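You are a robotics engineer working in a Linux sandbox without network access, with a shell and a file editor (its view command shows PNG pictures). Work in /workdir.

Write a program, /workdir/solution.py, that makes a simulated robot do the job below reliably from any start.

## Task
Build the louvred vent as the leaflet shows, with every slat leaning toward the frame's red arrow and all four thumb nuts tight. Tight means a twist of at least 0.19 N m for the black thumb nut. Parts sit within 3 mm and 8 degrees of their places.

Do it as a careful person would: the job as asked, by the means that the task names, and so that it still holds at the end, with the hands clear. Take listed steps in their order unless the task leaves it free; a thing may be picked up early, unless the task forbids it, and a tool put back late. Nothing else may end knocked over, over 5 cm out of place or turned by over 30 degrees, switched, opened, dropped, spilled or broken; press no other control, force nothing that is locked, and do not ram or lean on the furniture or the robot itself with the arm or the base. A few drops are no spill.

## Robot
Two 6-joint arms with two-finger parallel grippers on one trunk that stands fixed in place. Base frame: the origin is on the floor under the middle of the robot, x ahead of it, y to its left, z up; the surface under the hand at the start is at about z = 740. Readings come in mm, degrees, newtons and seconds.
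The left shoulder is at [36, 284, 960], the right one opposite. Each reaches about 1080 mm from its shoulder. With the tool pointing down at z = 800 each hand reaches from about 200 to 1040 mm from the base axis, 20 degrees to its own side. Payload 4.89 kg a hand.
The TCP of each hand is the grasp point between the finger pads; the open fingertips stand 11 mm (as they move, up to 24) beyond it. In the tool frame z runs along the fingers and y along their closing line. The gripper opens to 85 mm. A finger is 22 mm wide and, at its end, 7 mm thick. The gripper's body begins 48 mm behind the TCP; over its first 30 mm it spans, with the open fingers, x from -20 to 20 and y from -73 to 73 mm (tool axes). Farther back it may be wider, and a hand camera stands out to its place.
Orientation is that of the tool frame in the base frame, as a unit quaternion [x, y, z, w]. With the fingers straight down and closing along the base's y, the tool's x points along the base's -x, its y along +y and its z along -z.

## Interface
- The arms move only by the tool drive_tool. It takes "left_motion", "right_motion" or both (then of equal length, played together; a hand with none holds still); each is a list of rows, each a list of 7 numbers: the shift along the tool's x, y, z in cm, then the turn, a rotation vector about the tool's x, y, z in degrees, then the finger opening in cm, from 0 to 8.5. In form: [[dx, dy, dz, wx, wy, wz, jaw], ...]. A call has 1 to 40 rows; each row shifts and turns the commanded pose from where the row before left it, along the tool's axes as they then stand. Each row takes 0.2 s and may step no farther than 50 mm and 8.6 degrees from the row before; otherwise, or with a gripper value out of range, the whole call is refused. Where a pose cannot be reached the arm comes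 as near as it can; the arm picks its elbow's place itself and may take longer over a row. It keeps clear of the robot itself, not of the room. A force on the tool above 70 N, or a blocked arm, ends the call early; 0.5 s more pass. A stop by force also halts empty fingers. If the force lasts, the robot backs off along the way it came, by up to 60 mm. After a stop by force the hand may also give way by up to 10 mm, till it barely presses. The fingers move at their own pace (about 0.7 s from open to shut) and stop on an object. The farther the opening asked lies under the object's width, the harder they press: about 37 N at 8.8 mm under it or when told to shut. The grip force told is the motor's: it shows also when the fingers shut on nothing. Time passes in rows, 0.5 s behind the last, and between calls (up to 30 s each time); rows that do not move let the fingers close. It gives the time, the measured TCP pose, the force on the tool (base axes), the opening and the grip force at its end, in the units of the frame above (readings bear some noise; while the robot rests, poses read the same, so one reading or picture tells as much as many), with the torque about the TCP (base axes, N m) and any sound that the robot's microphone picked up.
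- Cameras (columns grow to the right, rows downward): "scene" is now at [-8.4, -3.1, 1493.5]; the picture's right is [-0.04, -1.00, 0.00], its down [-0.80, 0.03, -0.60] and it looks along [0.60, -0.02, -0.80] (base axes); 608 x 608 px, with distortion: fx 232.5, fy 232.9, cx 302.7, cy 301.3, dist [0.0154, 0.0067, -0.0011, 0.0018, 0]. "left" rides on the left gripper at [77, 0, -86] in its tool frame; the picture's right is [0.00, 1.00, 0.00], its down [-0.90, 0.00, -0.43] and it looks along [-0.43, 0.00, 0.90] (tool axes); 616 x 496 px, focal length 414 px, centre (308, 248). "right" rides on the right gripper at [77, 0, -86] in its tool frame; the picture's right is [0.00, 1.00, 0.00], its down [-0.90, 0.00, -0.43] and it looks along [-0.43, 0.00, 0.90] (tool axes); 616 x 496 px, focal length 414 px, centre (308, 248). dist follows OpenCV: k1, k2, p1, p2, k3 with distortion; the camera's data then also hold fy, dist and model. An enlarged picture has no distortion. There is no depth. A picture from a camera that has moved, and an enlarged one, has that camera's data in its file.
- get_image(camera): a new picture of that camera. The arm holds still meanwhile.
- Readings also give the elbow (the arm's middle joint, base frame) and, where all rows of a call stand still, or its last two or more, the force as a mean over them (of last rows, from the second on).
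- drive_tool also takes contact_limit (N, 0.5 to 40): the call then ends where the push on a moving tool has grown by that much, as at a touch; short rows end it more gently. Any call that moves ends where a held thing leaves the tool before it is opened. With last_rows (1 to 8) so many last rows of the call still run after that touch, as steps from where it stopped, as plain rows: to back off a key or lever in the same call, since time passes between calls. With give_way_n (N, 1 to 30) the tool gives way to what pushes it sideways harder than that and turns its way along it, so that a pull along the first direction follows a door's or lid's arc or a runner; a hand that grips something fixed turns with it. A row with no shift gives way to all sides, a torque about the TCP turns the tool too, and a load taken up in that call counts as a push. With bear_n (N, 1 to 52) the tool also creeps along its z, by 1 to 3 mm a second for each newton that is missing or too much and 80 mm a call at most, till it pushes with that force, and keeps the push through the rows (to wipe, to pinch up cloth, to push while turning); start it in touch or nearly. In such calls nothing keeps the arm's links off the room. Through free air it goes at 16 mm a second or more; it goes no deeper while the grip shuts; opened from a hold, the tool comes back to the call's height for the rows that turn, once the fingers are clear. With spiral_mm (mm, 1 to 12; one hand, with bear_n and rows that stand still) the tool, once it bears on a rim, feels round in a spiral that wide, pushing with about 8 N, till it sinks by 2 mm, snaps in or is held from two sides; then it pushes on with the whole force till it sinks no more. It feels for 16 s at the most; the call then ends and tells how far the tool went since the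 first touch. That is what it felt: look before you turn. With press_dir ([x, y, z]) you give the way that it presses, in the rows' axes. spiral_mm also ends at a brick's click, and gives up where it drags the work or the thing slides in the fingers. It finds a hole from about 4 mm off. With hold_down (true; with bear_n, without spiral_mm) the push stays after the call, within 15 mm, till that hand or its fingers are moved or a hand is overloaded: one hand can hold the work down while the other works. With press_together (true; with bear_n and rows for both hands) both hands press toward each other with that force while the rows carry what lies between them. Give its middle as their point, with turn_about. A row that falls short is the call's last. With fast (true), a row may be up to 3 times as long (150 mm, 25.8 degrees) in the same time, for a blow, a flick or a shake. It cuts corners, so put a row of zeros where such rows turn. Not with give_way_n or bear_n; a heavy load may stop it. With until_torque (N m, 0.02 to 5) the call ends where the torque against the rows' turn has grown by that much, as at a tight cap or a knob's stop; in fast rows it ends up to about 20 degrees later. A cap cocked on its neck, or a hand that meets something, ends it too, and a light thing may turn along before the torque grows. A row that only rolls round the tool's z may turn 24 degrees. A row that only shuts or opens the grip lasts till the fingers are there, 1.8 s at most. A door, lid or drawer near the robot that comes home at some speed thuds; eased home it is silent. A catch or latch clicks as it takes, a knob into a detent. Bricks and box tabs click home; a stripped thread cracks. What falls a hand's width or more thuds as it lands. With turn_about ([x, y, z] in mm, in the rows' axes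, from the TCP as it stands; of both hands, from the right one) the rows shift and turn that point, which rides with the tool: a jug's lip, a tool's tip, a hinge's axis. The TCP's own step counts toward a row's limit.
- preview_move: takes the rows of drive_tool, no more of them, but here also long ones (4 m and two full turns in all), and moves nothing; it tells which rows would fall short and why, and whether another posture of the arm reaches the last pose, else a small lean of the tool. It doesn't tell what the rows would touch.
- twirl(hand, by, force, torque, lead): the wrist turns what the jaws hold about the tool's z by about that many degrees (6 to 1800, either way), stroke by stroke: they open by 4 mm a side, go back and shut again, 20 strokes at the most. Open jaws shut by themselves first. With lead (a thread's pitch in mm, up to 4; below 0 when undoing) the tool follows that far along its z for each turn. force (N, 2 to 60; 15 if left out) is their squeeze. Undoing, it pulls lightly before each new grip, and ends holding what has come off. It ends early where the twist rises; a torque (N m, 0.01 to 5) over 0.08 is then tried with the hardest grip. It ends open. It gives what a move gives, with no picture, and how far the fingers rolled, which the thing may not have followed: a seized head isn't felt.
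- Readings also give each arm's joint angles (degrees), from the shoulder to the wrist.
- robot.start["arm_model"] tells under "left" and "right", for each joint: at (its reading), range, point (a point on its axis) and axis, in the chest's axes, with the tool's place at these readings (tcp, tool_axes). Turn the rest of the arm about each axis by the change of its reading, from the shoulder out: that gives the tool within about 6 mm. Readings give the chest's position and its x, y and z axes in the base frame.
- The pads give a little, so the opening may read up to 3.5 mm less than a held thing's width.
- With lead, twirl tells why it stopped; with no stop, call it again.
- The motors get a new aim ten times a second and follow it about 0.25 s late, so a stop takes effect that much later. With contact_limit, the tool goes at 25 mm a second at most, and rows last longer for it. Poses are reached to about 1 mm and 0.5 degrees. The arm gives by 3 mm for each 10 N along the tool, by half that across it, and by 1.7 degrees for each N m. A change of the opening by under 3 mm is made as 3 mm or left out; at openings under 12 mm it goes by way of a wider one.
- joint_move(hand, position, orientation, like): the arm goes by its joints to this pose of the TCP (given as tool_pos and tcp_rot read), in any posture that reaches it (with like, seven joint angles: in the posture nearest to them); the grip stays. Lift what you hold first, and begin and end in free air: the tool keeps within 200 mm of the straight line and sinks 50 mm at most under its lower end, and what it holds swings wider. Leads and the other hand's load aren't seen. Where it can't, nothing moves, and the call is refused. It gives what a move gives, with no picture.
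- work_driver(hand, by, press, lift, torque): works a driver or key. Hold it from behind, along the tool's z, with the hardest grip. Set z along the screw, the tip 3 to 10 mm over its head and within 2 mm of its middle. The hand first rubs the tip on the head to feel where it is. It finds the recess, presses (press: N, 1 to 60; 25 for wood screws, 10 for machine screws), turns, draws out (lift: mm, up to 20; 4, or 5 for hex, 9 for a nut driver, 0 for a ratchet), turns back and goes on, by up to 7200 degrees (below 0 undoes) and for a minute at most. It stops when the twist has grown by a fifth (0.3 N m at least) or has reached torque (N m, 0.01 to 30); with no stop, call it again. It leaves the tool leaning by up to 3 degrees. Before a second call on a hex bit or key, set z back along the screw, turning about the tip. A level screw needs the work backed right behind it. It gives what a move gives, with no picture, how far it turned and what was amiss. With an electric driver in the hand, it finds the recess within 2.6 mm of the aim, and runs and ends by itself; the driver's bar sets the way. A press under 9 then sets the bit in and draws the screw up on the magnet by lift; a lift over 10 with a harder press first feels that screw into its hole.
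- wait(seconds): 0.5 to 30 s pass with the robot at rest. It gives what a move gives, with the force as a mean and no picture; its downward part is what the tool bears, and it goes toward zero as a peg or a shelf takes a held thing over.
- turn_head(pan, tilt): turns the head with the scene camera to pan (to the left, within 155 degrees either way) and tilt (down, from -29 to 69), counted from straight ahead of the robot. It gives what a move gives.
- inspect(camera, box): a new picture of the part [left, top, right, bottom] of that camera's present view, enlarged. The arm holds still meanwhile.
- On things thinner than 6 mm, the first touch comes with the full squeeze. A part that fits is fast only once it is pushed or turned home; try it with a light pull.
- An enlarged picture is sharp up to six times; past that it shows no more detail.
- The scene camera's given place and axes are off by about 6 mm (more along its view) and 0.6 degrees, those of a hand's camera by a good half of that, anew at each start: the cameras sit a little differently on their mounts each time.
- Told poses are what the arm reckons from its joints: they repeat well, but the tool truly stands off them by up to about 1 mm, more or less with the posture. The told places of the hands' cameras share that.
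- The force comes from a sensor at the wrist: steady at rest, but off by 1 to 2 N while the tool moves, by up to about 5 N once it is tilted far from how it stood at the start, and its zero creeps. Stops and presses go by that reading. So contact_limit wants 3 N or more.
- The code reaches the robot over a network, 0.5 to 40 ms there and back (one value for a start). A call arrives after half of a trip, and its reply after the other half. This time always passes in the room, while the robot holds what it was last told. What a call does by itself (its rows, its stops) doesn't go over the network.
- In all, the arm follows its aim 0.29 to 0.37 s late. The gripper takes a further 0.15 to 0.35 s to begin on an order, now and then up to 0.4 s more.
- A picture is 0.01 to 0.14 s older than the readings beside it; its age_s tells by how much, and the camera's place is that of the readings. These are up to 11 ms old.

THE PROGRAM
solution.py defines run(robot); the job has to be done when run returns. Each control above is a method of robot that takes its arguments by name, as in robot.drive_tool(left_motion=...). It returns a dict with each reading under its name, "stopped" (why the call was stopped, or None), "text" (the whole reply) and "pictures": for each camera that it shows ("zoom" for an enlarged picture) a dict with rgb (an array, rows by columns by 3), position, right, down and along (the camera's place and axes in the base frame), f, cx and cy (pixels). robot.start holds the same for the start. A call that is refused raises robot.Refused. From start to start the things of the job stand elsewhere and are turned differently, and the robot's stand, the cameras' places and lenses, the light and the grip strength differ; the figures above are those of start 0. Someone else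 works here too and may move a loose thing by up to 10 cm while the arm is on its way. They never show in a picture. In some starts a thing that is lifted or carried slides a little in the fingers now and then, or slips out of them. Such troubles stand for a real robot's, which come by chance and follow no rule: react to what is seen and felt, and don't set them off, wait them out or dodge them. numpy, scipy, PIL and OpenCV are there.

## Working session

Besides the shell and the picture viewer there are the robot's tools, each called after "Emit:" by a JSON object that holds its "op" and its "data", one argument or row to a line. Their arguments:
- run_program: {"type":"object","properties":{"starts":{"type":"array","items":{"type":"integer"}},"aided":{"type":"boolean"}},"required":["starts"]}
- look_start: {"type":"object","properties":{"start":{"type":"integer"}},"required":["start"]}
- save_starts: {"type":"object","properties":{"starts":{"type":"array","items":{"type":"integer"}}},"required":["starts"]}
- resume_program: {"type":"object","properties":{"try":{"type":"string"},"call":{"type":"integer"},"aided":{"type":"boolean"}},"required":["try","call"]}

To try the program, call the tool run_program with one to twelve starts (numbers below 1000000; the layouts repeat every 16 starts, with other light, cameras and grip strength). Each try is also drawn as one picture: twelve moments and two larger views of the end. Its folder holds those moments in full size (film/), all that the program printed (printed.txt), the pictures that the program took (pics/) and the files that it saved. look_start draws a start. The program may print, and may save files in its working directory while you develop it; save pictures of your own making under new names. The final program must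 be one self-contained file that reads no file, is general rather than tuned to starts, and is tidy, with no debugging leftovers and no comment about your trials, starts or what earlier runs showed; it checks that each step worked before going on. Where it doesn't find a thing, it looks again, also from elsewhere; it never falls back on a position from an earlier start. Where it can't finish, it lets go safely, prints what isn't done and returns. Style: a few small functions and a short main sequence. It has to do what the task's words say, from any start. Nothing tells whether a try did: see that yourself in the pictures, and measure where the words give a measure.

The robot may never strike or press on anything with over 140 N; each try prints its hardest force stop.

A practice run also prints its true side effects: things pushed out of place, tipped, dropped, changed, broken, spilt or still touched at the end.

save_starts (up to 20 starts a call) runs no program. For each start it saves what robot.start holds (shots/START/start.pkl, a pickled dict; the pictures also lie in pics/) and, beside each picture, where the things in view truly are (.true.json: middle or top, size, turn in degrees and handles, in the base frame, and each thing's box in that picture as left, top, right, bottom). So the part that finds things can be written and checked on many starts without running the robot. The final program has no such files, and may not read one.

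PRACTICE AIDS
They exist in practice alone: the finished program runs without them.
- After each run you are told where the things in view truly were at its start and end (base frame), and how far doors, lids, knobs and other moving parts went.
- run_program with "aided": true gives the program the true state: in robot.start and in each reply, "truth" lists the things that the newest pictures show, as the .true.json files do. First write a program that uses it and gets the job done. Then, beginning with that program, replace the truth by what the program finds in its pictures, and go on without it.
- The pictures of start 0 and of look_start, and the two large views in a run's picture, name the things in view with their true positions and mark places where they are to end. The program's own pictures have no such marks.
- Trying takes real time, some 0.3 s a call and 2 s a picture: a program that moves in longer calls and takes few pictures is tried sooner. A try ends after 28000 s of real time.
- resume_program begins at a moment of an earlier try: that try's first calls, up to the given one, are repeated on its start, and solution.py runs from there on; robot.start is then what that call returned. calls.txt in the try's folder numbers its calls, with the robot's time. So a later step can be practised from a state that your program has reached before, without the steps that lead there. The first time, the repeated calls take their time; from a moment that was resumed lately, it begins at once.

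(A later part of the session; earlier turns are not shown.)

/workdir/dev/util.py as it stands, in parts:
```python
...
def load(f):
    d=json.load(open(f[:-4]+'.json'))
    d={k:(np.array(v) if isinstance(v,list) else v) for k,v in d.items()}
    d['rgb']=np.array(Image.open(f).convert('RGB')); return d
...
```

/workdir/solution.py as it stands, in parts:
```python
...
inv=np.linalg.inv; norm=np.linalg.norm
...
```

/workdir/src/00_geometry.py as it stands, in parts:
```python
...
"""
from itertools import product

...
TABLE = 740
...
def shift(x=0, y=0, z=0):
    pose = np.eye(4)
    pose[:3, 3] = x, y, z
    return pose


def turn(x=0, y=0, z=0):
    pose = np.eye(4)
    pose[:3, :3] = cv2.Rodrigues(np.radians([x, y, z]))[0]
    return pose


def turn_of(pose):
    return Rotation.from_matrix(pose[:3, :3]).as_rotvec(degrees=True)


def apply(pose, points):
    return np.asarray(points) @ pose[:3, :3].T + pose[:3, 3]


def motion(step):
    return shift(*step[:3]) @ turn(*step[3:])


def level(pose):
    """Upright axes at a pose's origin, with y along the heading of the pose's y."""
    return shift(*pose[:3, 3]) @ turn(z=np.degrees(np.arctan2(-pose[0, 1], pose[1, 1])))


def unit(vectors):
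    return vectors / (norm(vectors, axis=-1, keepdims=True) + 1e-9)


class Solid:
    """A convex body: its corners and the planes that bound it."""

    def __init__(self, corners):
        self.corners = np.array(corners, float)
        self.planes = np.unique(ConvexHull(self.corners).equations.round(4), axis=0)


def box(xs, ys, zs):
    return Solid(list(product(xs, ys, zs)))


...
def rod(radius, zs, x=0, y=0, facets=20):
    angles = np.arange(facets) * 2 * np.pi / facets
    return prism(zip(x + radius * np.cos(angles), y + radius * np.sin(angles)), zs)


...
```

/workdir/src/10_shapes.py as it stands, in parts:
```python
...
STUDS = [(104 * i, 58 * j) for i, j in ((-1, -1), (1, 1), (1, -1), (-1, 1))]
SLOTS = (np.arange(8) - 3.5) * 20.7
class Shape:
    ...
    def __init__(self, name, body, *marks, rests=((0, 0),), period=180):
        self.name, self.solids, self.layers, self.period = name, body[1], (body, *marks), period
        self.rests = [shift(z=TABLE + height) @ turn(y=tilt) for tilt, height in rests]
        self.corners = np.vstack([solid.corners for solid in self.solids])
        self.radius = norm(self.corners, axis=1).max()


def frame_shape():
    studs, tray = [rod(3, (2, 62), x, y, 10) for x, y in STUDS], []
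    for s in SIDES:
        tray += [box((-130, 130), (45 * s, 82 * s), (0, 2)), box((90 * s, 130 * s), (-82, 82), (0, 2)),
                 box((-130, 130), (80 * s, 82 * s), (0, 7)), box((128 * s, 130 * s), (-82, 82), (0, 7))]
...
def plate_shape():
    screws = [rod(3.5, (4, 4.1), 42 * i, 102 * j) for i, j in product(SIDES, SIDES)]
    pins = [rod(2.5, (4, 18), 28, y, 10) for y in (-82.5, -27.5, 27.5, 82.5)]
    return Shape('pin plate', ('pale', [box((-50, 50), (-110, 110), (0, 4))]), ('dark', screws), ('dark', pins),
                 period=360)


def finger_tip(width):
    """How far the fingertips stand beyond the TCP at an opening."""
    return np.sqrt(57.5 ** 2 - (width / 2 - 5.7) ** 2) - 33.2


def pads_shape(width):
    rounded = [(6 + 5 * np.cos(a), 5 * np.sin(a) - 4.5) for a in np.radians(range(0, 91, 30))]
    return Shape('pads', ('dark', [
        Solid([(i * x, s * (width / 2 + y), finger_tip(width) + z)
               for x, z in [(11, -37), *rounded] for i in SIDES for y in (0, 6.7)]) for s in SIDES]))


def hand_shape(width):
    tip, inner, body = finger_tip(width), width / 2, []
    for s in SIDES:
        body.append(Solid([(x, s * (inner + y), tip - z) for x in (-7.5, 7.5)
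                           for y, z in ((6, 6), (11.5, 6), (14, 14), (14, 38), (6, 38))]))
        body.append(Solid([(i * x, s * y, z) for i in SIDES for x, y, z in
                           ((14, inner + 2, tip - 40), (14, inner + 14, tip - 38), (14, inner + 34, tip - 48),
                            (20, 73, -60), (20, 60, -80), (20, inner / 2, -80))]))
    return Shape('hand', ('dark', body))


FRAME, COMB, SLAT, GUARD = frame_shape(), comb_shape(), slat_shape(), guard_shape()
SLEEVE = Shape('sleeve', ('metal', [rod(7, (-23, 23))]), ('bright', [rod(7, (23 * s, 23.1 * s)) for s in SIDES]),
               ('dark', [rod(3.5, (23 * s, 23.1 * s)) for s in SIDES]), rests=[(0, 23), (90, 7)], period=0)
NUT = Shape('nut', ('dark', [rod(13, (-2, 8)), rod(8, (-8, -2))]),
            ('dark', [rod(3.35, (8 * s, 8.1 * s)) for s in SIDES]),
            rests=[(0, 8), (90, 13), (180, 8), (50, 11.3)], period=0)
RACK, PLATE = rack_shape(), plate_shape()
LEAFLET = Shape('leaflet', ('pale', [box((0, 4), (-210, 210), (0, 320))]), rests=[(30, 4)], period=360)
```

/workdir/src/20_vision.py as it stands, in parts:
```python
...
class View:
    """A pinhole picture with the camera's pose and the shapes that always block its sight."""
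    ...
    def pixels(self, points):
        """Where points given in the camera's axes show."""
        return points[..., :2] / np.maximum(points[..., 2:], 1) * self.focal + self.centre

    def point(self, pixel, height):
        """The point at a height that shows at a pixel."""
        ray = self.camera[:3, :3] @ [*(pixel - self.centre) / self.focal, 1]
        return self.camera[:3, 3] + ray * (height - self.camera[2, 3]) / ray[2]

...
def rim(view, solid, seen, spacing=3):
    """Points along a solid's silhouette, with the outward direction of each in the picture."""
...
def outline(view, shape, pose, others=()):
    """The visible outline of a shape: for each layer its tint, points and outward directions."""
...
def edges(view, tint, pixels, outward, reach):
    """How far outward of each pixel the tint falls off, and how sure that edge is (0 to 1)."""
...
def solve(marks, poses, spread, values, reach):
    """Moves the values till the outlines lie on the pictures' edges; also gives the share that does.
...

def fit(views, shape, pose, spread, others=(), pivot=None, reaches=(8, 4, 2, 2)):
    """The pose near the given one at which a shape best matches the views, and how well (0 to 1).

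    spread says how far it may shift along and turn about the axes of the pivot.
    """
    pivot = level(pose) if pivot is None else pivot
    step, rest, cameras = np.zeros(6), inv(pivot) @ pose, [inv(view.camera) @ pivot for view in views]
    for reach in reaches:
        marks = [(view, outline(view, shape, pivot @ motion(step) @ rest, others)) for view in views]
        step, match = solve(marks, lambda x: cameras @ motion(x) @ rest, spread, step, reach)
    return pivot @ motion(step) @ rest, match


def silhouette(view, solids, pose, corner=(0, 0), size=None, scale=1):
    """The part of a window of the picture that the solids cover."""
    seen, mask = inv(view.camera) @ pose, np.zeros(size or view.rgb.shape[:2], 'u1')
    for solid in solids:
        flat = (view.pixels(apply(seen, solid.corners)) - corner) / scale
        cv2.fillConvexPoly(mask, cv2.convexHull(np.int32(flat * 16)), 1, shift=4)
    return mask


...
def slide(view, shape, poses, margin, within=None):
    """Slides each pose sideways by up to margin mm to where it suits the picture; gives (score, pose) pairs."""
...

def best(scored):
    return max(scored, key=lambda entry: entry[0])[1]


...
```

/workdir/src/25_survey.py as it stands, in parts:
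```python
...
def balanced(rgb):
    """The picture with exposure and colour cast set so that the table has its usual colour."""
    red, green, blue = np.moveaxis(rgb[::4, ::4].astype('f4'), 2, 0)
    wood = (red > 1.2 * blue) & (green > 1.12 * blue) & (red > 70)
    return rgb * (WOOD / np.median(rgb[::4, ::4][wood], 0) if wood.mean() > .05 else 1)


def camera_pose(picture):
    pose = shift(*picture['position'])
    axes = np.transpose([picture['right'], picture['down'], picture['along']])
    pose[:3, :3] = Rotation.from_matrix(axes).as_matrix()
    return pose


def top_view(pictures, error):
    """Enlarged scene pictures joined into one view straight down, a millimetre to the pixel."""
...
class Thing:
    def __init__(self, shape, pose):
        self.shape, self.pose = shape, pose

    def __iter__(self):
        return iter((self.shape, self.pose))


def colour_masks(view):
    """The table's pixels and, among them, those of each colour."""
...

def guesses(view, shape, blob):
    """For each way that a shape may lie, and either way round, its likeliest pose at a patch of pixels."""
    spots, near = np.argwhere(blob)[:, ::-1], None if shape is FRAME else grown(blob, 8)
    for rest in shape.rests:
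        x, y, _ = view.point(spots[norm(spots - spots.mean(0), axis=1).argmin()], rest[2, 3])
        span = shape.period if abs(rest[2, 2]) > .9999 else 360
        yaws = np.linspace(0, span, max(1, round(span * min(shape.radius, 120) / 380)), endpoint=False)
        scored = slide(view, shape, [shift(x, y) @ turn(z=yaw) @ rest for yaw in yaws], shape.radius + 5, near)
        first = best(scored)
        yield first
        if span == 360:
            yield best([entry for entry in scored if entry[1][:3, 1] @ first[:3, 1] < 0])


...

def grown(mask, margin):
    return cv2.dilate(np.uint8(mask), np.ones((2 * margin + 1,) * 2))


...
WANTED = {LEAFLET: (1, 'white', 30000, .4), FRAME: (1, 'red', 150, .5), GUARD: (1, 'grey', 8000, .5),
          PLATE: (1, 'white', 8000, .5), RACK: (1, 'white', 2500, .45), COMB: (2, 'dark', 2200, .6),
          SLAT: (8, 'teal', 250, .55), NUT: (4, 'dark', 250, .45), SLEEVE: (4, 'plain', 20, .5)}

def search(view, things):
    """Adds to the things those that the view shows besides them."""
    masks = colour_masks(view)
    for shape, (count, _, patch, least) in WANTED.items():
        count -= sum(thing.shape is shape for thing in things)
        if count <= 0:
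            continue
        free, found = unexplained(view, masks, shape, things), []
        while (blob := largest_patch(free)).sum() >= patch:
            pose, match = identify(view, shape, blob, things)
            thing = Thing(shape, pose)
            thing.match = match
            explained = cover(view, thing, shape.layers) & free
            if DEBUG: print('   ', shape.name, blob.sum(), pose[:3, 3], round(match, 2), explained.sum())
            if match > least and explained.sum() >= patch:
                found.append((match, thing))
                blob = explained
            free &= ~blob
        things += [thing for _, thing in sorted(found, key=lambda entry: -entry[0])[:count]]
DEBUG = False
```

```bash
cd /workdir && python - <<'EOF'
s=open('src/00_geometry.py').read()
s=s.replace('''    """A convex body: its corners and the planes that bound it."""

    def __init__(self, corners):
        self.corners = np.array(corners, float)
        self.planes = np.unique(ConvexHull(self.corners).equations.round(4), axis=0)
''','''    """A convex body: its corners, the planes that bound it and points along its edges."""

    def __init__(self, corners):
        self.corners = np.array(corners, float)
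        hull = ConvexHull(self.corners)
        self.planes, self.triangles = np.unique(hull.equations.round(4), axis=0), self.corners[hull.simplices]

    def points(self):
        return np.vstack([np.linspace(a, b, int(norm(b - a) / 3) + 2)
                          for triangle in self.triangles for a, b in zip(triangle, np.roll(triangle, 1, 0))])
''')
s=s.replace('''def unit(''','''def wrapped(angle):
    return (angle + 180) % 360 - 180


def unit(''')
s+='''def gap(solids, points):
    """The least distance from the solids to the points; below zero where they overlap."""
    return min((points @ solid.planes[:, :3].T + solid.planes[:, 3]).max(1).min(initial=99) for solid in solids)


def best(scored):
    return max(scored, key=lambda entry: entry[0])[1]


'''
open('src/00_geometry.py','w').write(s)

s=open('src/10_shapes.py').read()
s=s.replace('''        self.radius = norm(self.corners, axis=1).max()
''','''        self.radius = norm(self.corners, axis=1).max()

    @cached_property
    def points(self):
        points = np.vstack([solid.points() for _, solids in self.layers for solid in solids])
        return points[np.unique((points / 1.5).round(), axis=0, return_index=True)[1]]
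''')
s=s.replace("def pads_shape","@cache\ndef pads_shape").replace("def hand_shape","@cache\ndef hand_shape")
s=s.replace('''FRAME, COMB, SLAT, GUARD =''','''WRIST = [box((-20, 20), (-45, 45), (-80, -48)), box((-56, 42), (-45, 45), (-170, -78)),
         box((40, 96), (-28, 28), (-130, -70)), rod(65, (-310, -170), facets=8)]
FRAME, COMB, SLAT, GUARD =''')
s=s.replace("(4, 4.1), 42","(6, 6.1), 42").replace("(4, 18), 28","(6, 18), 28").replace("(-110, 110), (0, 4)","(-110, 110), (0, 6)")
s=s.replace("[box((0, 4), (-210, 210), (0, 320))]","[box((0, 4), (-210, 210), (z, z + 20)) for z in range(0, 320, 20)]").replace(", rests=[(30, 4)]",",\n                rests=[(30, 4)]")
open('src/10_shapes.py','w').write(s)
s=open('src/00_geometry.py').read()
s=s.replace("from itertools import product","from functools import cache, cached_property\nfrom itertools import product\nfrom typing import NamedTuple")
open('src/00_geometry.py','w').write(s)

s=open('src/20_vision.py').read()
s=s[:s.index("def best(")].rstrip()+'\n'
a=s.index('def fit('); b=s.index('def silhouette')
s=s[:a]+'''def fit(views, shape, pose, spread, others=(), pivot=None, riders=(), reaches=(8, 4, 2, 2)):
    """The pose near the given one at which a shape best matches the views, and how well (0 to 1).

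    spread says how far it may shift along and turn about the axes of the pivot.
    riders are shapes that move with it, each with its pose on it.
    """
    pivot = level(pose) if pivot is None else pivot
    step, rest = np.zeros(6), inv(pivot) @ pose
    pairs = list(product(views, [(shape, np.eye(4)), *riders]))
    cameras = np.array([inv(view.camera) @ pivot for view, _ in pairs])
    seats = np.array([rest @ seat for _, (_, seat) in pairs])
    for reach in reaches:
        marks = [(view, outline(view, kind, pivot @ motion(step) @ rest @ seat, [o for o in others if o[0] is not kind or kind is shape]))
                 for view, (kind, seat) in pairs]
        step, match = solve(marks, lambda x: cameras @ motion(x) @ seats, spread, step, reach)
    return pivot @ motion(step) @ rest, match


'''+s[b:]
open('src/20_vision.py','w').write(s)

s=open('src/25_survey.py').read()
s=s.replace('''    def __iter__(self):
        return iter((self.shape, self.pose))
''','''    def __getitem__(self, index):
        return (self.shape, self.pose)[index]
''').replace('''    def __init__(self, shape, pose):
        self.shape, self.pose = shape, pose
''','''    """Something on the table. A part that is built in has a seat: its pose on the frame."""

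    def __init__(self, shape, pose):
        self.shape, self.pose, self.seat = shape, pose, None
''')
a=s.index("def guesses"); b=s.index("def grown")
s=s[:a]+'''def guesses(view, shape, ray, margin, within):
    """For each way that a shape may lie, and either way round, its likeliest pose near a line of sight."""
    for rest in shape.rests:
        x, y, _ = ray[0] + (ray[1] - ray[0]) * (rest[2, 3] - ray[0][2]) / (ray[1] - ray[0])[2]
        span = shape.period if abs(rest[2, 2]) > .9999 else 360
        yaws = np.linspace(0, span, max(1, round(span * min(shape.radius, 150) / 380)), endpoint=False)
        scored = slide(view, shape, [shift(x, y) @ turn(z=yaw) @ rest for yaw in yaws], margin, within)
        first = best(scored)
        yield first
        if span == 360:
            yield best([entry for entry in scored if entry[1][:3, 1] @ first[:3, 1] < 0])


def likeliest(views, shape, fits, others):
    """Of several fits, the one that explains most of the edges in the views."""
    def length(pose):
        return sum(len(points) for view in views for _, points, _ in outline(view, shape, pose, others))

    return best([((match - .4) * length(pose), (pose, match)) for pose, match in fits])


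def identify(view, shape, blob, others):
    """The pose at which a shape explains a patch of the view from above, and its match."""
    spots = np.argwhere(blob)[:, ::-1]
    ray = view.camera[:3, 3], view.point(spots[norm(spots - spots.mean(0), axis=1).argmin()], TABLE)
    spread = (9, 9, 4, 1, 10, 9) if shape is SLAT else (30, 30, .1, .05, .05, 9)
    reaches = (24, 12, 6, 3, 2)[0 if shape.radius > 130 else 2:]
    return likeliest([view], shape, [fit([view], shape, guess, spread, others, reaches=reaches) for guess in guesses(
        view, shape, ray, shape.radius + 5, None if shape is FRAME else grown(blob, 8))], others)


'''+s[b:]
s=s.replace("def search(view, things):","def search(view, things, shapes=WANTED):").replace('''    for shape, (count, _, patch, least) in WANTED.items():
        count -=''','''    for shape in shapes:
        count, _, patch, least = WANTED[shape]
        count -=''')
s=s.replace("            thing.match = match\n","            thing.match = match  # dev\n").replace("explained.sum())\n            if match","explained.sum())  # dev\n            if match").replace("DEBUG = False","DEBUG = False  # dev")
open('src/25_survey.py','w').write(s)
EOF
cat > src/30_arm.py <<'EOF'


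# ---------------------------------------------------------------- arms

DOWN = turn(y=180)
MOUNT = shift(76.8, 0, -86.2) @ turn(y=-25.5) @ turn(z=90)


class Setback(Exception):
    """A step didn't work; the table has to be looked at again."""


def lean_and_yaw(tool):
    """A tool's attitude as a lean out of the vertical after a turn about it."""
    axis = np.array([tool[1, 2], -tool[0, 2], 0])
    lean = unit(axis) * np.degrees(np.arctan2(norm(axis), -tool[2, 2]))
    upright = turn(*-lean) @ tool @ DOWN
    return lean, np.degrees(np.arctan2(upright[1, 0], upright[0, 0]))


class Arm:
    def __init__(self, robot, side):
        self.robot, self.side, self.sign = robot, side, 1 if side == 'left' else -1
        self.base = np.array([60, 420 * self.sign, 960])
        self.home = shift(480, 580 * self.sign, 1060) @ DOWN
        self.mount, self.jaw = MOUNT, 85
        self.load = self.hold = None
        self.read(robot.start)

    def read(self, reply):
        self.pose = shift(*reply[f'{self.side}_tool_pos'])
        self.pose[:3, :3] = Rotation.from_quat(reply[f'{self.side}_tcp_rot']).as_matrix()
        self.width, self.force, self.torque = (
            np.array(reply[f'{self.side}_{name}']) for name in ('grip_width', 'force', 'wrist_torque'))
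        return reply

    def posture(self, tool):
        """How far the arm stretches for a tool pose, the wrist's roll and the arm's heading."""
        wrist = tool[:3, 3] - 242 * tool[:3, 2] - self.base
        heading = np.arctan2(wrist[1], wrist[0]) + self.sign * np.arcsin(min(1, 134 / norm(wrist[:2])))
        across = np.array([-np.sin(heading), np.cos(heading), 0])
        link = unit(np.cross(tool[:3, 2], across))
        roll = np.arctan2(-tool[:3, 1] @ link, -tool[:3, 0] @ link)
        return norm(wrist + 134 * self.sign * across - 100 * link), np.degrees(roll), np.degrees(heading)

    def reaches(self, tool, spare=0):
        stretch, roll, _ = self.posture(tool)
        return 200 < stretch < 810 - spare and abs(roll) < 170 - 2 * spare

    def path(self, start, goal, step=45):
        """Poses on the straight way to a goal, rolling the way that the wrist can."""
        (lean, yaw), (goal_lean, goal_yaw) = lean_and_yaw(start), lean_and_yaw(goal)
        swing = sum(self.posture(goal)[1:]) - sum(self.posture(start)[1:])
        swing += wrapped(goal_yaw - yaw - swing)
        way, tilt = goal[:3, 3] - start[:3, 3], goal_lean - lean
        count = int(max(norm(way) / step, (abs(swing) + norm(tilt)) / 8.4)) + 1
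        return [shift(*start[:3, 3] + t * way) @ turn(*lean + t * tilt) @ turn(z=yaw + t * swing) @ DOWN
                for t in np.arange(1, count + 1) / count]

    def drive(self, steps, **limits):
        """Plays steps of the tool; tells why they were stopped, if they were."""
        rows = [[*map(float, [*step[:3, 3] / 10, *turn_of(step), self.jaw / 10])] for step in steps]
        for first in range(0, len(rows), 40):
            reply = self.read(self.robot.drive_tool(**{f'{self.side}_motion': rows[first:first + 40]}, **limits))
            if reply['stopped']:
                log('stopped', self.pose[:3, 3], self.force, self.width, reply['stopped'][:90])  # dev
                return reply['stopped']
        return None

    def move(self, *goals, step=45, **limits):
        poses = [self.pose]
        for goal in goals:
            poses += self.path(poses[-1], goal, step)
        return self.drive([inv(a) @ b for a, b in zip(poses, poses[1:])], **limits)

    def settle(self, goal):
        """Takes out what is left of an error, in the whole millimetres and half degrees that the arm follows."""
        for _ in range(3):
            way, angle = goal[:3, 3] - self.pose[:3, 3], turn_of(goal @ inv(self.pose))
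            error = np.array([way.round() * (abs(way) > .6), (angle * 2).round() / 2 * (abs(angle) > .33)])
            if not error.any() or abs(error).max() > 4:
                break
            self.drive([motion((error @ self.pose[:3, :3]).ravel())])

    def grip(self, jaw, rows=1, **limits):
        self.jaw = jaw
        self.drive([np.eye(4)] * rows, **limits)

    def view(self):
        picture = self.robot.get_image(camera=self.side)['pictures'][self.side]
        tool = camera_pose(picture) @ inv(MOUNT)
        tool[:3, 3] = self.pose[:3, 3]
        fingers = [(shape(round(float(self.width), 1)), tool) for shape in (pads_shape, hand_shape)]
        return View(balanced(picture['rgb']), tool @ self.mount, picture['f'],
                    (picture['cx'] - .5, picture['cy'] - .5), fingers)


def calibrate(arm, views, frame):
    """Finds how the hand's camera sits, from its own fingertips and from views of the frame."""
    def poses(values):
        camera = inv(MOUNT @ motion(values[:6]))
        return [seen for tool in tools for seen in (camera @ inv(tool) @ frame @ motion(values[6:]), camera)]

    tools, values = [view.blockers[0][1] for view in views], np.zeros(12)
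    for reach in 24, 24, 16, 8, 4, 2, 2:
        marks = []
        for view, tool in zip(views, tools):
            view.camera, pads = tool @ MOUNT @ motion(values[:6]), view.blockers[0][0]
            points, outward = map(np.vstack, zip(*(rim(view, pad, inv(view.camera) @ tool) for pad in pads.solids)))
            back, inner = points[:, 2].max() - points[:, 2], abs(points[:, 1]) < abs(points[:, 1]).min() + .1
            bare = (back < 6) | inner & (back < 30)
            marks += [(view, outline(view, FRAME, frame @ motion(values[6:]))),
                      (view, [('dark', points[bare], outward[bare])])]
        values, match = solve(marks, poses, (4, 4, 6, .5, .5, .5, 20, 20, .1, .02, .02, 5), values, reach)
    arm.mount = MOUNT @ motion(values[:6])
    log('calibrated', arm.side, values, match)  # dev
    return frame @ motion(values[6:]), match
EOF
cat > src/40_bench.py <<'EOF'


# ---------------------------------------------------------------- what is where

CLEAR = TABLE + 85


class Bench:
    """The robot's arms and what it knows of the table."""

    def __init__(self, robot):
        self.robot, self.arms = robot, [Arm(robot, 'left'), Arm(robot, 'right')]
        self.things, self.scene_error, self.overview = [], np.eye(4), None

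    @property
    def frame(self):
        for thing in self.things:
            if thing.shape is FRAME:
                return thing
        raise Setback('the frame is not in sight')

    def loose(self, shape):
        return [thing for thing in self.things if thing.shape is shape and thing.seat is None]

    def built(self, *shapes):
        return [thing for thing in self.things if thing.shape in shapes and thing.seat is not None]

    def besides(self, *things):
        return [thing for thing in self.things if thing not in (*things, *(arm.load for arm in self.arms))]

    def obstacles(self, *ignored):
        return np.vstack([np.zeros((0, 3))] + [apply(pose, shape.points) for shape, pose in self.besides(*ignored)])

    def move_frame(self, pose):
        self.frame.pose = pose
        for thing in self.built(*WANTED):
            thing.pose = pose @ thing.seat


def clearance(tool, jaw, points):
    """How near the hand comes to any of the points."""
    points = apply(inv(tool), points)
    points = points[(abs(points[:, 0]) < 115) & (abs(points[:, 1]) < 95) & (points[:, 2] < 45)]
    return gap([*pads_shape(jaw).solids, *hand_shape(jaw).solids, *WRIST], points)


def lowest(arm, tool):
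    """The height of the lowest bit of the fingers or of what they hold."""
    points = [apply(tool, pads_shape(round(arm.jaw)).corners)]
    if arm.load:
        points.append(apply(tool @ arm.hold, arm.load.shape.corners))
    return np.vstack(points)[:, 2].min()


def travel(bench, arm, goal):
    """Takes a hand to a pose: over the things on the table, round the leaflet and with the other arm away."""
    for other in bench.arms:
        if other is not arm and goal is not arm.home:
            park(bench, other)
    start, end = (shift(z=max(0, CLEAR - lowest(arm, tool))) @ tool for tool in (arm.pose, goal))
    tall = bench.obstacles(*(thing for thing in bench.things if thing.shape is not LEAFLET))
    for back in 0, 50, 100, 150, 200:
        route = [shift(-back if tool[0, 3] > 650 else 0) @ tool for tool in (start, end)]
        poses = arm.path(*route, 25)[:-1]
        if all(clearance(tool, 85, tall) > 5 for tool in poses) and not (arm.load and any(
                gap(arm.load.shape.solids, apply(inv(tool @ arm.hold), tall)) < 10 for tool in poses)):
            break
    if stop := arm.move(start, *(route if back else []), end, goal):
        raise Setback(f'the {arm.side} hand was stopped on its way: {stop}')


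def park(bench, arm):
    if norm(arm.pose[:3, 3] - arm.home[:3, 3]) > 20:
        travel(bench, arm, arm.home)


def vantage(bench, arm, point, distance, yaw):
    """A free tool pose, near the given yaw, from which the hand's camera looks down at a point."""
    x, y = unit((point - arm.base)[:2])
    points = bench.obstacles()
    for slant, swing in product((0, 12, 24, 36, 48), (0, 30, -30, 60, -60, 90, -90, 135, -135, 180)):
        tool = (shift(*point) @ turn(slant * y, -slant * x) @ turn(z=yaw + swing) @ DOWN @ turn(y=-8)
                @ shift(z=-distance) @ turn(y=-4) @ turn(z=90) @ inv(MOUNT))
        if arm.reaches(tool) and clearance(tool, 85, points) > 20:
            return tool
    raise Setback(f'the {arm.side} hand has no view of {point.round()}')


def look_at(bench, arm, thing, yaw=None):
    """Brings the open hand over a thing and takes a picture."""
    arm.jaw = arm.jaw if arm.load else 85
    yaw = lean_and_yaw(arm.pose)[1] if yaw is None else yaw
    travel(bench, arm, vantage(bench, arm, thing.pose[:3, 3], max(210, 2.2 * thing.shape.radius), yaw))
    return arm.view()


def overlook(bench, pan=0):
    """Takes the arms out of the way and a sharp picture of the whole table."""
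    for arm in bench.arms:
        park(bench, arm)
    bench.robot.turn_head(pan=pan, tilt=48)
    scene, tiles = bench.robot.get_image(camera='scene')['pictures']['scene'], []
    spots = [(900, y, 290) for y in (420, -50, -520)] + [(540, y, 215) for y in (480, 130, -220, -570)]
    for x, y, half in spots:
        right, down, along = apply(inv(camera_pose(scene)), [x, y, TABLE])
        window = [scene['c' + axis] + scene['f'] * (at + side * half) / along
                  for side in SIDES for axis, at in (('x', right), ('y', down))]
        reply = bench.robot.inspect(camera='scene', box=[int(np.clip(edge, 0, len(scene['rgb']))) for edge in window])
        tiles.append(reply['pictures']['zoom'])
    bench.overview = top_view(tiles, bench.scene_error)
    return bench.overview


def survey(bench):
    """Finds all things on the table anew, but for those that still show where they were."""
    view, frame = overlook(bench), []
    for thing in [thing for thing in bench.besides() if thing.seat is None and thing.shape not in (RACK, PLATE)]:
        pose, match = fit([view], *thing, (4, 4, .1, .1, .1, 2), bench.besides(thing), reaches=(6, 3, 2))
        if thing.shape is not FRAME and match < WANTED[thing.shape][3] + .1:
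            bench.things.remove(thing)
        elif thing.shape is FRAME and match < .5:
            search(view, frame, [FRAME])
            if not frame:
                raise Setback('the frame is not in sight')
            bench.move_frame(frame[0].pose)
    search(view, bench.things)
    log('survey', [(shape.name, len(bench.loose(shape))) for shape in WANTED])  # dev
    show('survey', view, bench.things)  # dev


def prepare(bench):
    """Finds the frame, tunes all three cameras on it and then finds the parts."""
    bench.things, bench.scene_error = [], np.eye(4)
    search(overlook(bench), bench.things, [LEAFLET, FRAME])
    first_seen = bench.frame.pose
    for arm in bench.arms:
        views = [look_at(bench, arm, bench.frame, yaw * arm.sign) for yaw in (-100, -10, 80)]
        pose, match = calibrate(arm, views, best(slide(views[1], FRAME, [bench.frame.pose], 45)))
        show('calibration', views, [(FRAME, pose)])  # dev
        if match < .65:
            raise Setback(f'the frame does not show clearly to the {arm.side} hand')
        bench.frame.pose = pose
    view = overlook(bench)
    pose, match = fit([view], FRAME, first_seen, (5, 5, .1, .05, .05, 2))
    if match < .5 or norm((pose - first_seen)[:3, 3]) > 2:
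        raise Setback('the frame was moved')
    pose = fit([view], FRAME, pose, (6, 6, 9, .5, .5, .5), pivot=view.camera)[0]
    bench.scene_error = bench.frame.pose @ inv(pose)
    view.camera = bench.scene_error @ view.camera
    bench.things = [bench.frame]
    search(view, bench.things)
    for thing in bench.things: log('found', thing)  # dev
    show('survey', view, bench.things)  # dev


def inspect_part(bench, arm, part, yaw):
    """Looks at a loose part from close by and settles how it lies."""
    view, others, shape = look_at(bench, arm, part, yaw), bench.besides(part), part.shape
    ray = bench.overview.camera[:3, 3], part.pose[:3, 3]
    poses = [part.pose, *guesses(view, shape, ray, 12, None)]
    spread = (5, 5, 4, 3, 10, 5) if shape is SLAT else (5, 5, 2, 1, 1, 5)
    pose, match = likeliest([view], shape, [fit([view], shape, pose, spread, others) for pose in poses], others)
    log('inspect', Thing(shape, pose), match)  # dev
    show('inspect', view, [(shape, pose)])  # dev
    if match < .5:
        raise Setback(f'the {shape.name} is not where it was')
    part.pose = pose
    for other in others:
        near = norm((other.pose - pose)[:3, 3]) < other.shape.radius + shape.radius + 20
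        if near and other.seat is None and other.shape not in (LEAFLET, FRAME):
            upright = 4 if other.shape is SLAT else .05
            moved, match = fit([view], *other, (2, 2, upright, .05, upright, 1), bench.besides(other))
            other.pose = moved if match > .6 else other.pose
    return view


def check_frame(bench, view):
    """Follows small moves of the frame; tells how well it shows where it is taken to be."""
    riders = [(thing.shape, thing.seat) for thing in bench.built(COMB, GUARD)]
    others = [thing for thing in bench.things if thing is not bench.frame]
    pose, match = fit([view], *bench.frame, (2, 2, .05, .02, .02, .7), others, riders=riders, reaches=(12, 6, 3, 2))
    log('frame', (pose - bench.frame.pose)[:3, 3], turn_of(pose @ inv(bench.frame.pose)), match)  # dev
    if match > .45:
        bench.move_frame(pose)
    return match
EOF
cat > src/50_plan.py <<'EOF'


# ---------------------------------------------------------------- choosing grips

class Grip(NamedTuple):
    tool: np.ndarray    # the tool's pose in the part's level axes when the fingers shut
    hold: np.ndarray    # the part's pose in the tool after that
    jaw: float
    cost: float
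    by_ear: bool = False


# For each part: the point that is pinched, how far behind the fingertips, the part's width there,
# the openings to take it and to let it go, and how far above its seat it starts to engage.
class Handling(NamedTuple):
    point: tuple
    depth: float
    width: float
    take: float
    release: float
    entry: float


HANDLING = {COMB: Handling((0, 0, 0), 3, 22, 34, 28, 61), SLAT: Handling((6, 0, 14), 4, 1.5, 14, 8, 14),
            SLEEVE: Handling((0, 0, 15), 10, 14, 24, 21, 59), GUARD: Handling((0, 0, 12), 6, 18, 32, 28, 13),
            NUT: Handling((0, 0, 3), 5, 26, 36, 34, 11)}


def pinch(shape, point, spin, pitch, cost):
    """A grip from above at a point of a part, given in the axes in which the part's top is up."""
    use = HANDLING[shape]
    return shift(*point) @ turn(z=spin) @ DOWN @ turn(y=pitch) @ shift(z=use.depth - finger_tip(use.width)), cost


def grips(part):
    """The ways to take a part as it lies."""
    shape, use, rest = part.shape, HANDLING[part.shape], inv(level(part.pose)) @ part.pose
    if shape is SLAT and rest[2, 2] < .85:
        for y, spin in product((-60, 60, -64, 64, -68, 68), (90, -90)):
            x, _, z = apply(rest, (-6, y, -15))
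            tool = shift(x, y, TABLE - part.pose[2, 3] + .5) @ turn(z=spin) @ DOWN @ shift(z=-finger_tip(20))
            hold = inv(shift(-6, y, -14) @ turn(z=spin) @ DOWN @ shift(z=-finger_tip(2)))
            yield Grip(tool, hold, 20, 2 + (abs(y) - 60) / 4 + 4 * (hold[0, 3] < 0), True)
        return
    if shape.period:
        offsets = (0, -15, 15, -30, 30) + (-50, 50) * (shape is COMB)
        tools = [pinch(shape, np.add(use.point, (0, y, 0)), spin, pitch, abs(y) / 20 + abs(pitch) / 6)
                 for y, spin, pitch in product(offsets, (90, -90), (0, -15, 15))]
    elif abs(rest[2, 2]) > .85:
        flip = turn(y=180 * (rest[2, 2] < 0))
        tools = [pinch(shape, apply(flip, use.point) if shape is NUT else use.point, spin, 0, 0)
                 for spin in range(0, 360, 15)]
        tools = [(flip @ tool, cost) for tool, cost in tools]
    else:
        tools = [(turn(y=-90) @ tool, cost) for tool, cost in
                 (pinch(shape, apply(turn(y=90), use.point), spin, pitch * (1 if spin else -1), abs(pitch - 45) / 10)
                  for spin, pitch in product((0, 180), (45, 35, 55)))]
    for (tool, cost), narrower in product(tools, (0, 4)):
        yield Grip(rest @ tool, inv(tool), use.take - narrower, cost + narrower / 4)


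def tool_for(shape, pose, hold):
    """Where the tool is when the part that it holds is at a pose, or as low as the combs let the fingers go."""
    tool = pose @ inv(hold)
    tips = apply(tool, pads_shape(2).corners)[:, 2].min()
    return shift(z=max(0, TABLE + 23 - tips) * (shape is SLAT and pose[2, 3] > TABLE + 25)) @ tool


def likenesses(shape, pose):
    """The poses that come to the same as the given one."""
    return [pose @ turn(z=spin) for spin in range(0, 360, shape.period or 15)]


def trouble(arm, tool, jaw, points):
    """How awkward a tool pose is: infinite where it is out of reach or in the way of something."""
    if not all(arm.reaches(shift(z=lift) @ tool, 4) for lift in (0, 85)):
        return np.inf
    room = clearance(tool, jaw, points)
    return np.inf if room < -2.5 else max(0, 3 - room) ** 2 + max(0, 10 - room) / 10


def plan(bench, part, goals, arms):
    """The cheapest way to bring a part to one of the goals: cost, arm, grip and goal."""
    points, chosen = bench.obstacles(part), (np.inf, None, None, None)
    near = points[norm(points - part.pose[:3, 3], axis=1) < 330]
    for grip, arm in product(sorted(grips(part), key=lambda grip: grip.cost), arms):
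        if grip.cost + .5 >= chosen[0]:
            break
        cost = grip.cost + trouble(arm, level(part.pose) @ grip.tool, grip.jaw, near)
        if cost + .5 < chosen[0]:
            more, goal = best_goal(arm, part.shape, grip.hold, goals, points)
            chosen = min(chosen, (cost + more, arm, grip, goal), key=lambda entry: entry[0])
    return chosen


def best_goal(arm, shape, hold, goals, points):
    chosen = np.inf, None
    for cost, goal in sorted(goals, key=lambda entry: entry[0]):
        if cost + .5 < chosen[0]:
            cost += trouble(arm, tool_for(shape, goal, hold), HANDLING[shape].release, points) / 10
            chosen = min(chosen, (cost, goal), key=lambda entry: entry[0])
    return chosen


def free_spots(bench, part, towards):
    """Poses on bare table at which a part can be set down, the cheaper the nearer to a point."""
    view, rest = bench.overview, shift(z=TABLE - part.shape.corners[:, 2].min())
    bare = colour_masks(view)['table']
    for shape, pose in bench.besides(part):
        footprint = view.pixels(apply(inv(view.camera), apply(pose, shape.corners) * (1, 1, 0) + (0, 0, TABLE)))
        bare = cv2.fillConvexPoly(np.uint8(bare), cv2.convexHull(np.int32(footprint)), 0)
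    room, spots = cv2.distanceTransform(bare, cv2.DIST_L2, 3), []
    body = part.shape.points[::7] * (1, 1, 0) + (20 * (part.shape is SLAT), 0, TABLE)
    for x, y, yaw in product(range(400, 900, 25), range(-400, 400, 25), range(0, 360, 45)):
        place = shift(x, y) @ turn(z=yaw)
        columns, rows = np.int32(view.pixels(apply(inv(view.camera) @ place, body))).T
        if (space := room[rows.clip(0, len(room) - 1), columns].min()) > 28:
            spots.append((norm(towards[:2] - (x, y)) / 100 + max(0, 50 - space) / 5, place @ rest))
    return spots
EOF
cat > src/60_skills.py <<'EOF'


# ---------------------------------------------------------------- handling

def pick(bench, arm, part, grip, first_view):
    """Takes a part up, after a last look from just above it."""
    shape, index = part.shape, [np.allclose(g.tool, grip.tool) and g.jaw == grip.jaw for g in grips(part)].index(True)
    arm.jaw = 50
    travel(bench, arm, shift(z=75) @ level(part.pose) @ grip.tool)
    views, others = [first_view, arm.view()], bench.besides(part)
    spread = (3, 3, 4, 3, 8, 3) if shape is SLAT else (3, 3, 3, 1, 1, 3) if not shape.period else (3, 3, .2, .1, .1, 3)
    pose = fit(views, shape, part.pose, spread, others)[0]
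    pose, match = fit(views[1:], shape, pose, (.5, .5, .05, .05, .05, .2), others, reaches=(3, 2))
    log('last look', Thing(shape, pose), match)  # dev
    show('last', views, [(shape, pose)])  # dev
    if match < .45:
        raise Setback(f'the {shape.name} is not where it was')
    part.pose = pose
    grip = list(grips(part))[index]
    tool, arm.jaw = level(pose) @ grip.tool, grip.jaw
    arm.grip(grip.jaw)
    stop = arm.move(shift(z=22) @ tool, step=5, contact_limit=8)
    arm.settle(shift(z=22) @ tool)
    if stop or arm.move(shift(z=-22) @ arm.pose, step=2.5, contact_limit=6) and arm.pose[2, 3] > tool[2, 3] + 3:
        raise Setback(f'the fingers met something above the {shape.name}')
    log('at grip', (inv(tool) @ arm.pose)[:3, 3], arm.force)  # dev
    arm.hold = grip.hold if grip.by_ear else shift(*(inv(arm.pose) @ tool)[:3, 3] * (1, 0, 1)) @ grip.hold
    if grip.by_ear:
        arm.grip(0, rows=10, bear_n=3)
    else:
        arm.grip(0)
    arm.load = part
    log('gripped', arm.width, arm.force)  # dev
    stop = arm.move(shift(z=30) @ arm.pose, step=5)
    if stop or not holding(arm):
        raise Setback(f'the fingers have no hold of the {shape.name}')


def holding(arm):
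    width = HANDLING[arm.load.shape].width
    return max(1, width - 4) < arm.width < width + 2.5


def check_hold(bench, arm, view):
    """Measures how the part sits in the fingers now."""
    part, tool = arm.load, view.blockers[0][1]
    pivot, spread = tool @ shift(z=finger_tip(arm.width) - 6), (3, .1, 3, .5, 5, .15)
    fits = [fit([view], part.shape, tool @ arm.hold, spread, pivot=pivot, reaches=(20, 10, 5, 3, 2))]
    pose, match = fits[0]
    log('hold', (inv(tool) @ pose - arm.hold)[:3, 3], turn_of(inv(tool) @ pose @ inv(arm.hold)), match, arm.width)  # dev
    if match > .45:
        arm.hold = inv(tool) @ pose
    part.pose = tool @ arm.hold
    return match


def line_up(bench, arm, seat, height):
    """Brings the held part over its seat, checking on both the part and the frame from there."""
    for _ in range(4):
        view = arm.view()
        check_hold(bench, arm, view)
        match = check_frame(bench, view)
        show('lineup', view, [arm.load, bench.frame] + bench.built(COMB, GUARD))  # dev
        if match < .45:
            raise Setback('the frame is not where it was')
        goal = shift(z=height) @ bench.frame.pose @ seat @ inv(arm.hold)
        error = norm((goal - arm.pose)[:3, 3])
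        arm.move(goal)
        if error < 4:
            return


def insert(bench, arm, seat):
    """Lowers the held part onto its studs or into its slots."""
    part, use = arm.load, HANDLING[arm.load.shape]
    travel(bench, arm, shift(z=use.entry + 18) @ bench.frame.pose @ seat @ inv(arm.hold))
    for offset in (0, 0), (0, 0), (1.2, 0), (-1.2, 0), (0, 1.2), (0, -1.2):
        line_up(bench, arm, seat, use.entry + 18)
        place = bench.frame.pose @ shift(*offset) @ seat
        above, end = shift(z=use.entry + 4) @ place @ inv(arm.hold), tool_for(part.shape, place, arm.hold)
        arm.move(above, step=8)
        arm.settle(above)
        log('above', (inv(above) @ arm.pose)[:3, 3], turn_of(inv(above) @ arm.pose))  # dev
        depth = above[2, 3] - end[2, 3]
        stop = arm.move(shift(z=-min(depth, 12)) @ arm.pose, step=1.2, contact_limit=4)
        if not stop and depth > 12.5:
            arm.move(shift(z=end[2, 3] - arm.pose[2, 3]) @ arm.pose, step=2.5, contact_limit=6)
        short = arm.pose[2, 3] - end[2, 3]
        log('lowered, short by', short, arm.force, arm.torque)  # dev
        view = arm.view()
        check_hold(bench, arm, view)
        show('lowered', view, [arm.load, bench.frame])  # dev
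        if short < (use.entry - 1.5 if part.shape is NUT else 3):
            return
        arm.move(shift(z=above[2, 3] + 14 - arm.pose[2, 3]) @ arm.pose, step=5)
    raise Setback(f'the {part.shape.name} does not go in')


def release(arm):
    part = arm.load
    arm.grip(HANDLING[part.shape].release)
    part.pose, arm.load = arm.pose @ arm.hold, None
    arm.move(shift(z=max(20, CLEAR - lowest(arm, arm.pose))) @ arm.pose, step=15)


def check_seat(bench, arm, part, seat):
    """Looks whether a part sits in its place, and counts it as built in if so."""
    part.pose = bench.frame.pose @ seat
    view = look_at(bench, arm, part)
    check_frame(bench, view)
    spread = (2, 2, 3, 3, 5, 2) if part.shape is SLAT else (1, 1, 3, .5, .5, .5)
    pose, match = fit([view], part.shape, bench.frame.pose @ seat, spread, bench.besides(part))
    error = inv(bench.frame.pose @ seat) @ pose
    log('seat', part.shape.name, error[:3, 3], turn_of(error), match, Thing(part.shape, pose))  # dev
    show('seat', view, [(part.shape, pose), bench.frame])  # dev
    part.pose, part.seat = pose, seat


def tighten(bench, arm):
    for _ in range(8):
        reply = arm.read(bench.robot.twirl(hand=arm.side, by=1800, force=15, torque=.3, lead=1))
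        log('twirl', arm.pose[:3, 3], reply['stopped'], reply['text'][:400], {k: v for k, v in reply.items() if not k.startswith(('left', 'chest', 'text', 'truth'))})  # dev
        if reply['stopped'] or 'tight' in reply['text']:
            break


def build_in(bench, shape, seat):
    """Takes a loose part of a shape to its seat on the frame."""
    if not bench.loose(shape):
        raise Setback(f'no loose {shape.name} is in sight')
    goals = [(0, pose) for pose in likenesses(shape, bench.frame.pose @ seat)]
    plans = [(*plan(bench, part, goals, bench.arms), part) for part in bench.loose(shape)]
    cost, arm, grip, goal, part = min(plans, key=lambda entry: entry[0])
    log('plans', [round(p[0], 1) for p in plans], part)  # dev
    if arm is None:
        raise Setback(f'no hand can bring a {shape.name} to its place')
    view = inspect_part(bench, arm, part, lean_and_yaw(level(part.pose) @ grip.tool)[1])
    cost, arm, grip, goal = plan(bench, part, goals, [arm])
    log('plan', cost, grip and (grip.tool[:3, 3], grip.jaw, grip.by_ear))  # dev
    if arm is None:
        raise Setback(f'no hand can bring a {shape.name} to its place')
    seat = inv(bench.frame.pose) @ goal
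    pick(bench, arm, part, grip, view)
    insert(bench, arm, seat)
    if shape is NUT:
        tighten(bench, arm)
    release(arm)
    check_seat(bench, arm, part, seat)


STEPS = ([(COMB, shift(0, 58 * side, 12) @ turn(z=90)) for side in SIDES]
         + [(SLAT, shift(x + 6, 0, 28)) for x in SLOTS]
         + [(SLEEVE, shift(x, y, 27)) for x, y in STUDS]
         + [(GUARD, shift(z=50) @ turn(z=90))]
         + [(NUT, shift(x, y, 60)) for x, y in STUDS])


def run(robot):
    bench = Bench(robot)
    prepare(bench)
    for shape, seat in STEPS:
        log('=====', shape.name, seat[:3, 3])  # dev
        for _ in range(3):
            try:
                build_in(bench, shape, seat)
                break
            except Setback as setback:
                print(setback)
                if any(arm.load and holding(arm) for arm in bench.arms):
                    return
                for arm in bench.arms:
                    arm.load = None
                survey(bench)
        else:
            return
EOF
cat > dev/hooks.py <<'EOF'


# ---------------------------------------------------------------- dev hooks
import os, pickle, time, traceback
np.set_printoptions(precision=2, suppress=True, linewidth=200)
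DEV = dict(n=0, t=0, truth=[], pics=0, calls=[], dir='.', quiet=False)
def _truth_pose(t):
    n = t['name'].split()[-1]
    P = shift(*t['centre']) @ turn(z=t['yaw']) @ turn(y=t['tilt'])
    if n in ('frame', 'guard'): P[2, 3] = t['foot_top_z'][0]
    return P @ turn(z=90) if n in ('comb', 'guard') else P
def _fmt(a):
    if isinstance(a, Thing):
        P = a.pose; r = inv(level(P)) @ P
        s = '%s %s yaw %.1f tilt %.1f pitch %.1f' % (a.shape.name, P[:3, 3].round(1), turn_of(level(P))[2], np.degrees(np.arctan2(r[0, 2], r[2, 2])), np.degrees(np.arcsin(np.clip(r[2, 1], -1, 1))))
        if hasattr(a, 'match'): s += ' m%.2f' % a.match
        c = [(norm(_truth_pose(t)[:3, 3] - P[:3, 3]), i) for i, t in enumerate(DEV['truth']) if t['name'].endswith(a.shape.name)]
        if c and min(c)[0] < 30:
            t = DEV['truth'][min(c)[1]]; s += ' (true %s y%d t%d)' % ((_truth_pose(t) - P)[:3, 3].round(1), t['yaw'], t['tilt'])
        return s
    if isinstance(a, (float, np.floating)): return '%.2f' % a
    if isinstance(a, (list, tuple)): return '[' + ' '.join(map(_fmt, a)) + ']'
    return str(a)
def log(*a):
    line = '#%d %ds c%d ' % (DEV['n'], DEV['t'], time.process_time()) + ' '.join(map(_fmt, a))
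    if DEV['dir'] == '.':
        with open('log.txt', 'a') as f: f.write(line + '\n')
    elif not DEV['quiet']: _print(line)
_print = print
def print(*a):
    log('PRINT', *a)
    if DEV['dir'] == '.': _print('#%d' % DEV['n'], *a)
def show(tag, views, items):
    if DEV['quiet']: return
    ims = []
    for view in views if isinstance(views, list) else [views]:
        im = view.rgb.clip(0, 255).astype('u1')
        for shape, pose in items:
            for tint, pts, out in outline(view, shape, pose):
                px = view.pixels(apply(inv(view.camera) @ pose, pts)).round().astype(int); im[px[:, 1], px[:, 0]] = 255, 0, 255
        ims.append(im)
    cv2.imwrite('%s/v%04d_%s.jpg' % (DEV['dir'], DEV['n'], tag), np.hstack(ims)[..., ::-1], [cv2.IMWRITE_JPEG_QUALITY, 92, cv2.IMWRITE_JPEG_SAMPLING_FACTOR, cv2.IMWRITE_JPEG_SAMPLING_FACTOR_444])
def _strip(reply):
    reply = dict(reply)
    reply['pictures'] = {k: {a: b for a, b in p.items() if a != 'rgb'} for k, p in reply.get('pictures', {}).items()}
    return reply
class Recorder:
    def __init__(s, robot):
        s.robot, s.start, s.Refused = robot, robot.start, robot.Refused
        DEV['calls'].append(('start', {}, _strip(robot.start))); DEV['truth'] = robot.start.get('truth', [])
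    def __getattr__(s, name):
        def call(**k):
            DEV['n'] += 1
            try: reply = getattr(s.robot, name)(**k)
            except s.Refused as e:
                DEV['calls'].append((name, k, str(e))); log('REFUSED', name, str(e)[:200]); raise
            DEV['calls'].append((name, k, _strip(reply))); DEV['t'] = reply.get('time_s', DEV['t'])
            if name == 'get_image': DEV['truth'] = reply.get('truth', [])
            return reply
        return call
_run = run
def run(robot):
    try: _run(Recorder(robot))
    except Exception: log(traceback.format_exc()); _print(traceback.format_exc())
    finally: log('end'); pickle.dump(DEV['calls'], open('calls.pkl', 'wb'))
EOF
cat > build.sh <<'EOF'
#!/bin/bash
# ./build.sh dev [extra.py]  |  ./build.sh final
cd /workdir
if [ "$1" = final ]; then cat src/*.py | grep -v '# dev$' > solution.py
else cat src/*.py $2 dev/hooks.py > solution.py; fi
python -c "import solution" && wc -l solution.py
EOF
chmod +x build.sh; ./build.sh dev
cat > dev/x1.py <<'EOF'
STEPS = STEPS[:4]
EOF
./build.sh dev dev/x1.py
```

```text
1193 solution.py
1194 solution.py
```

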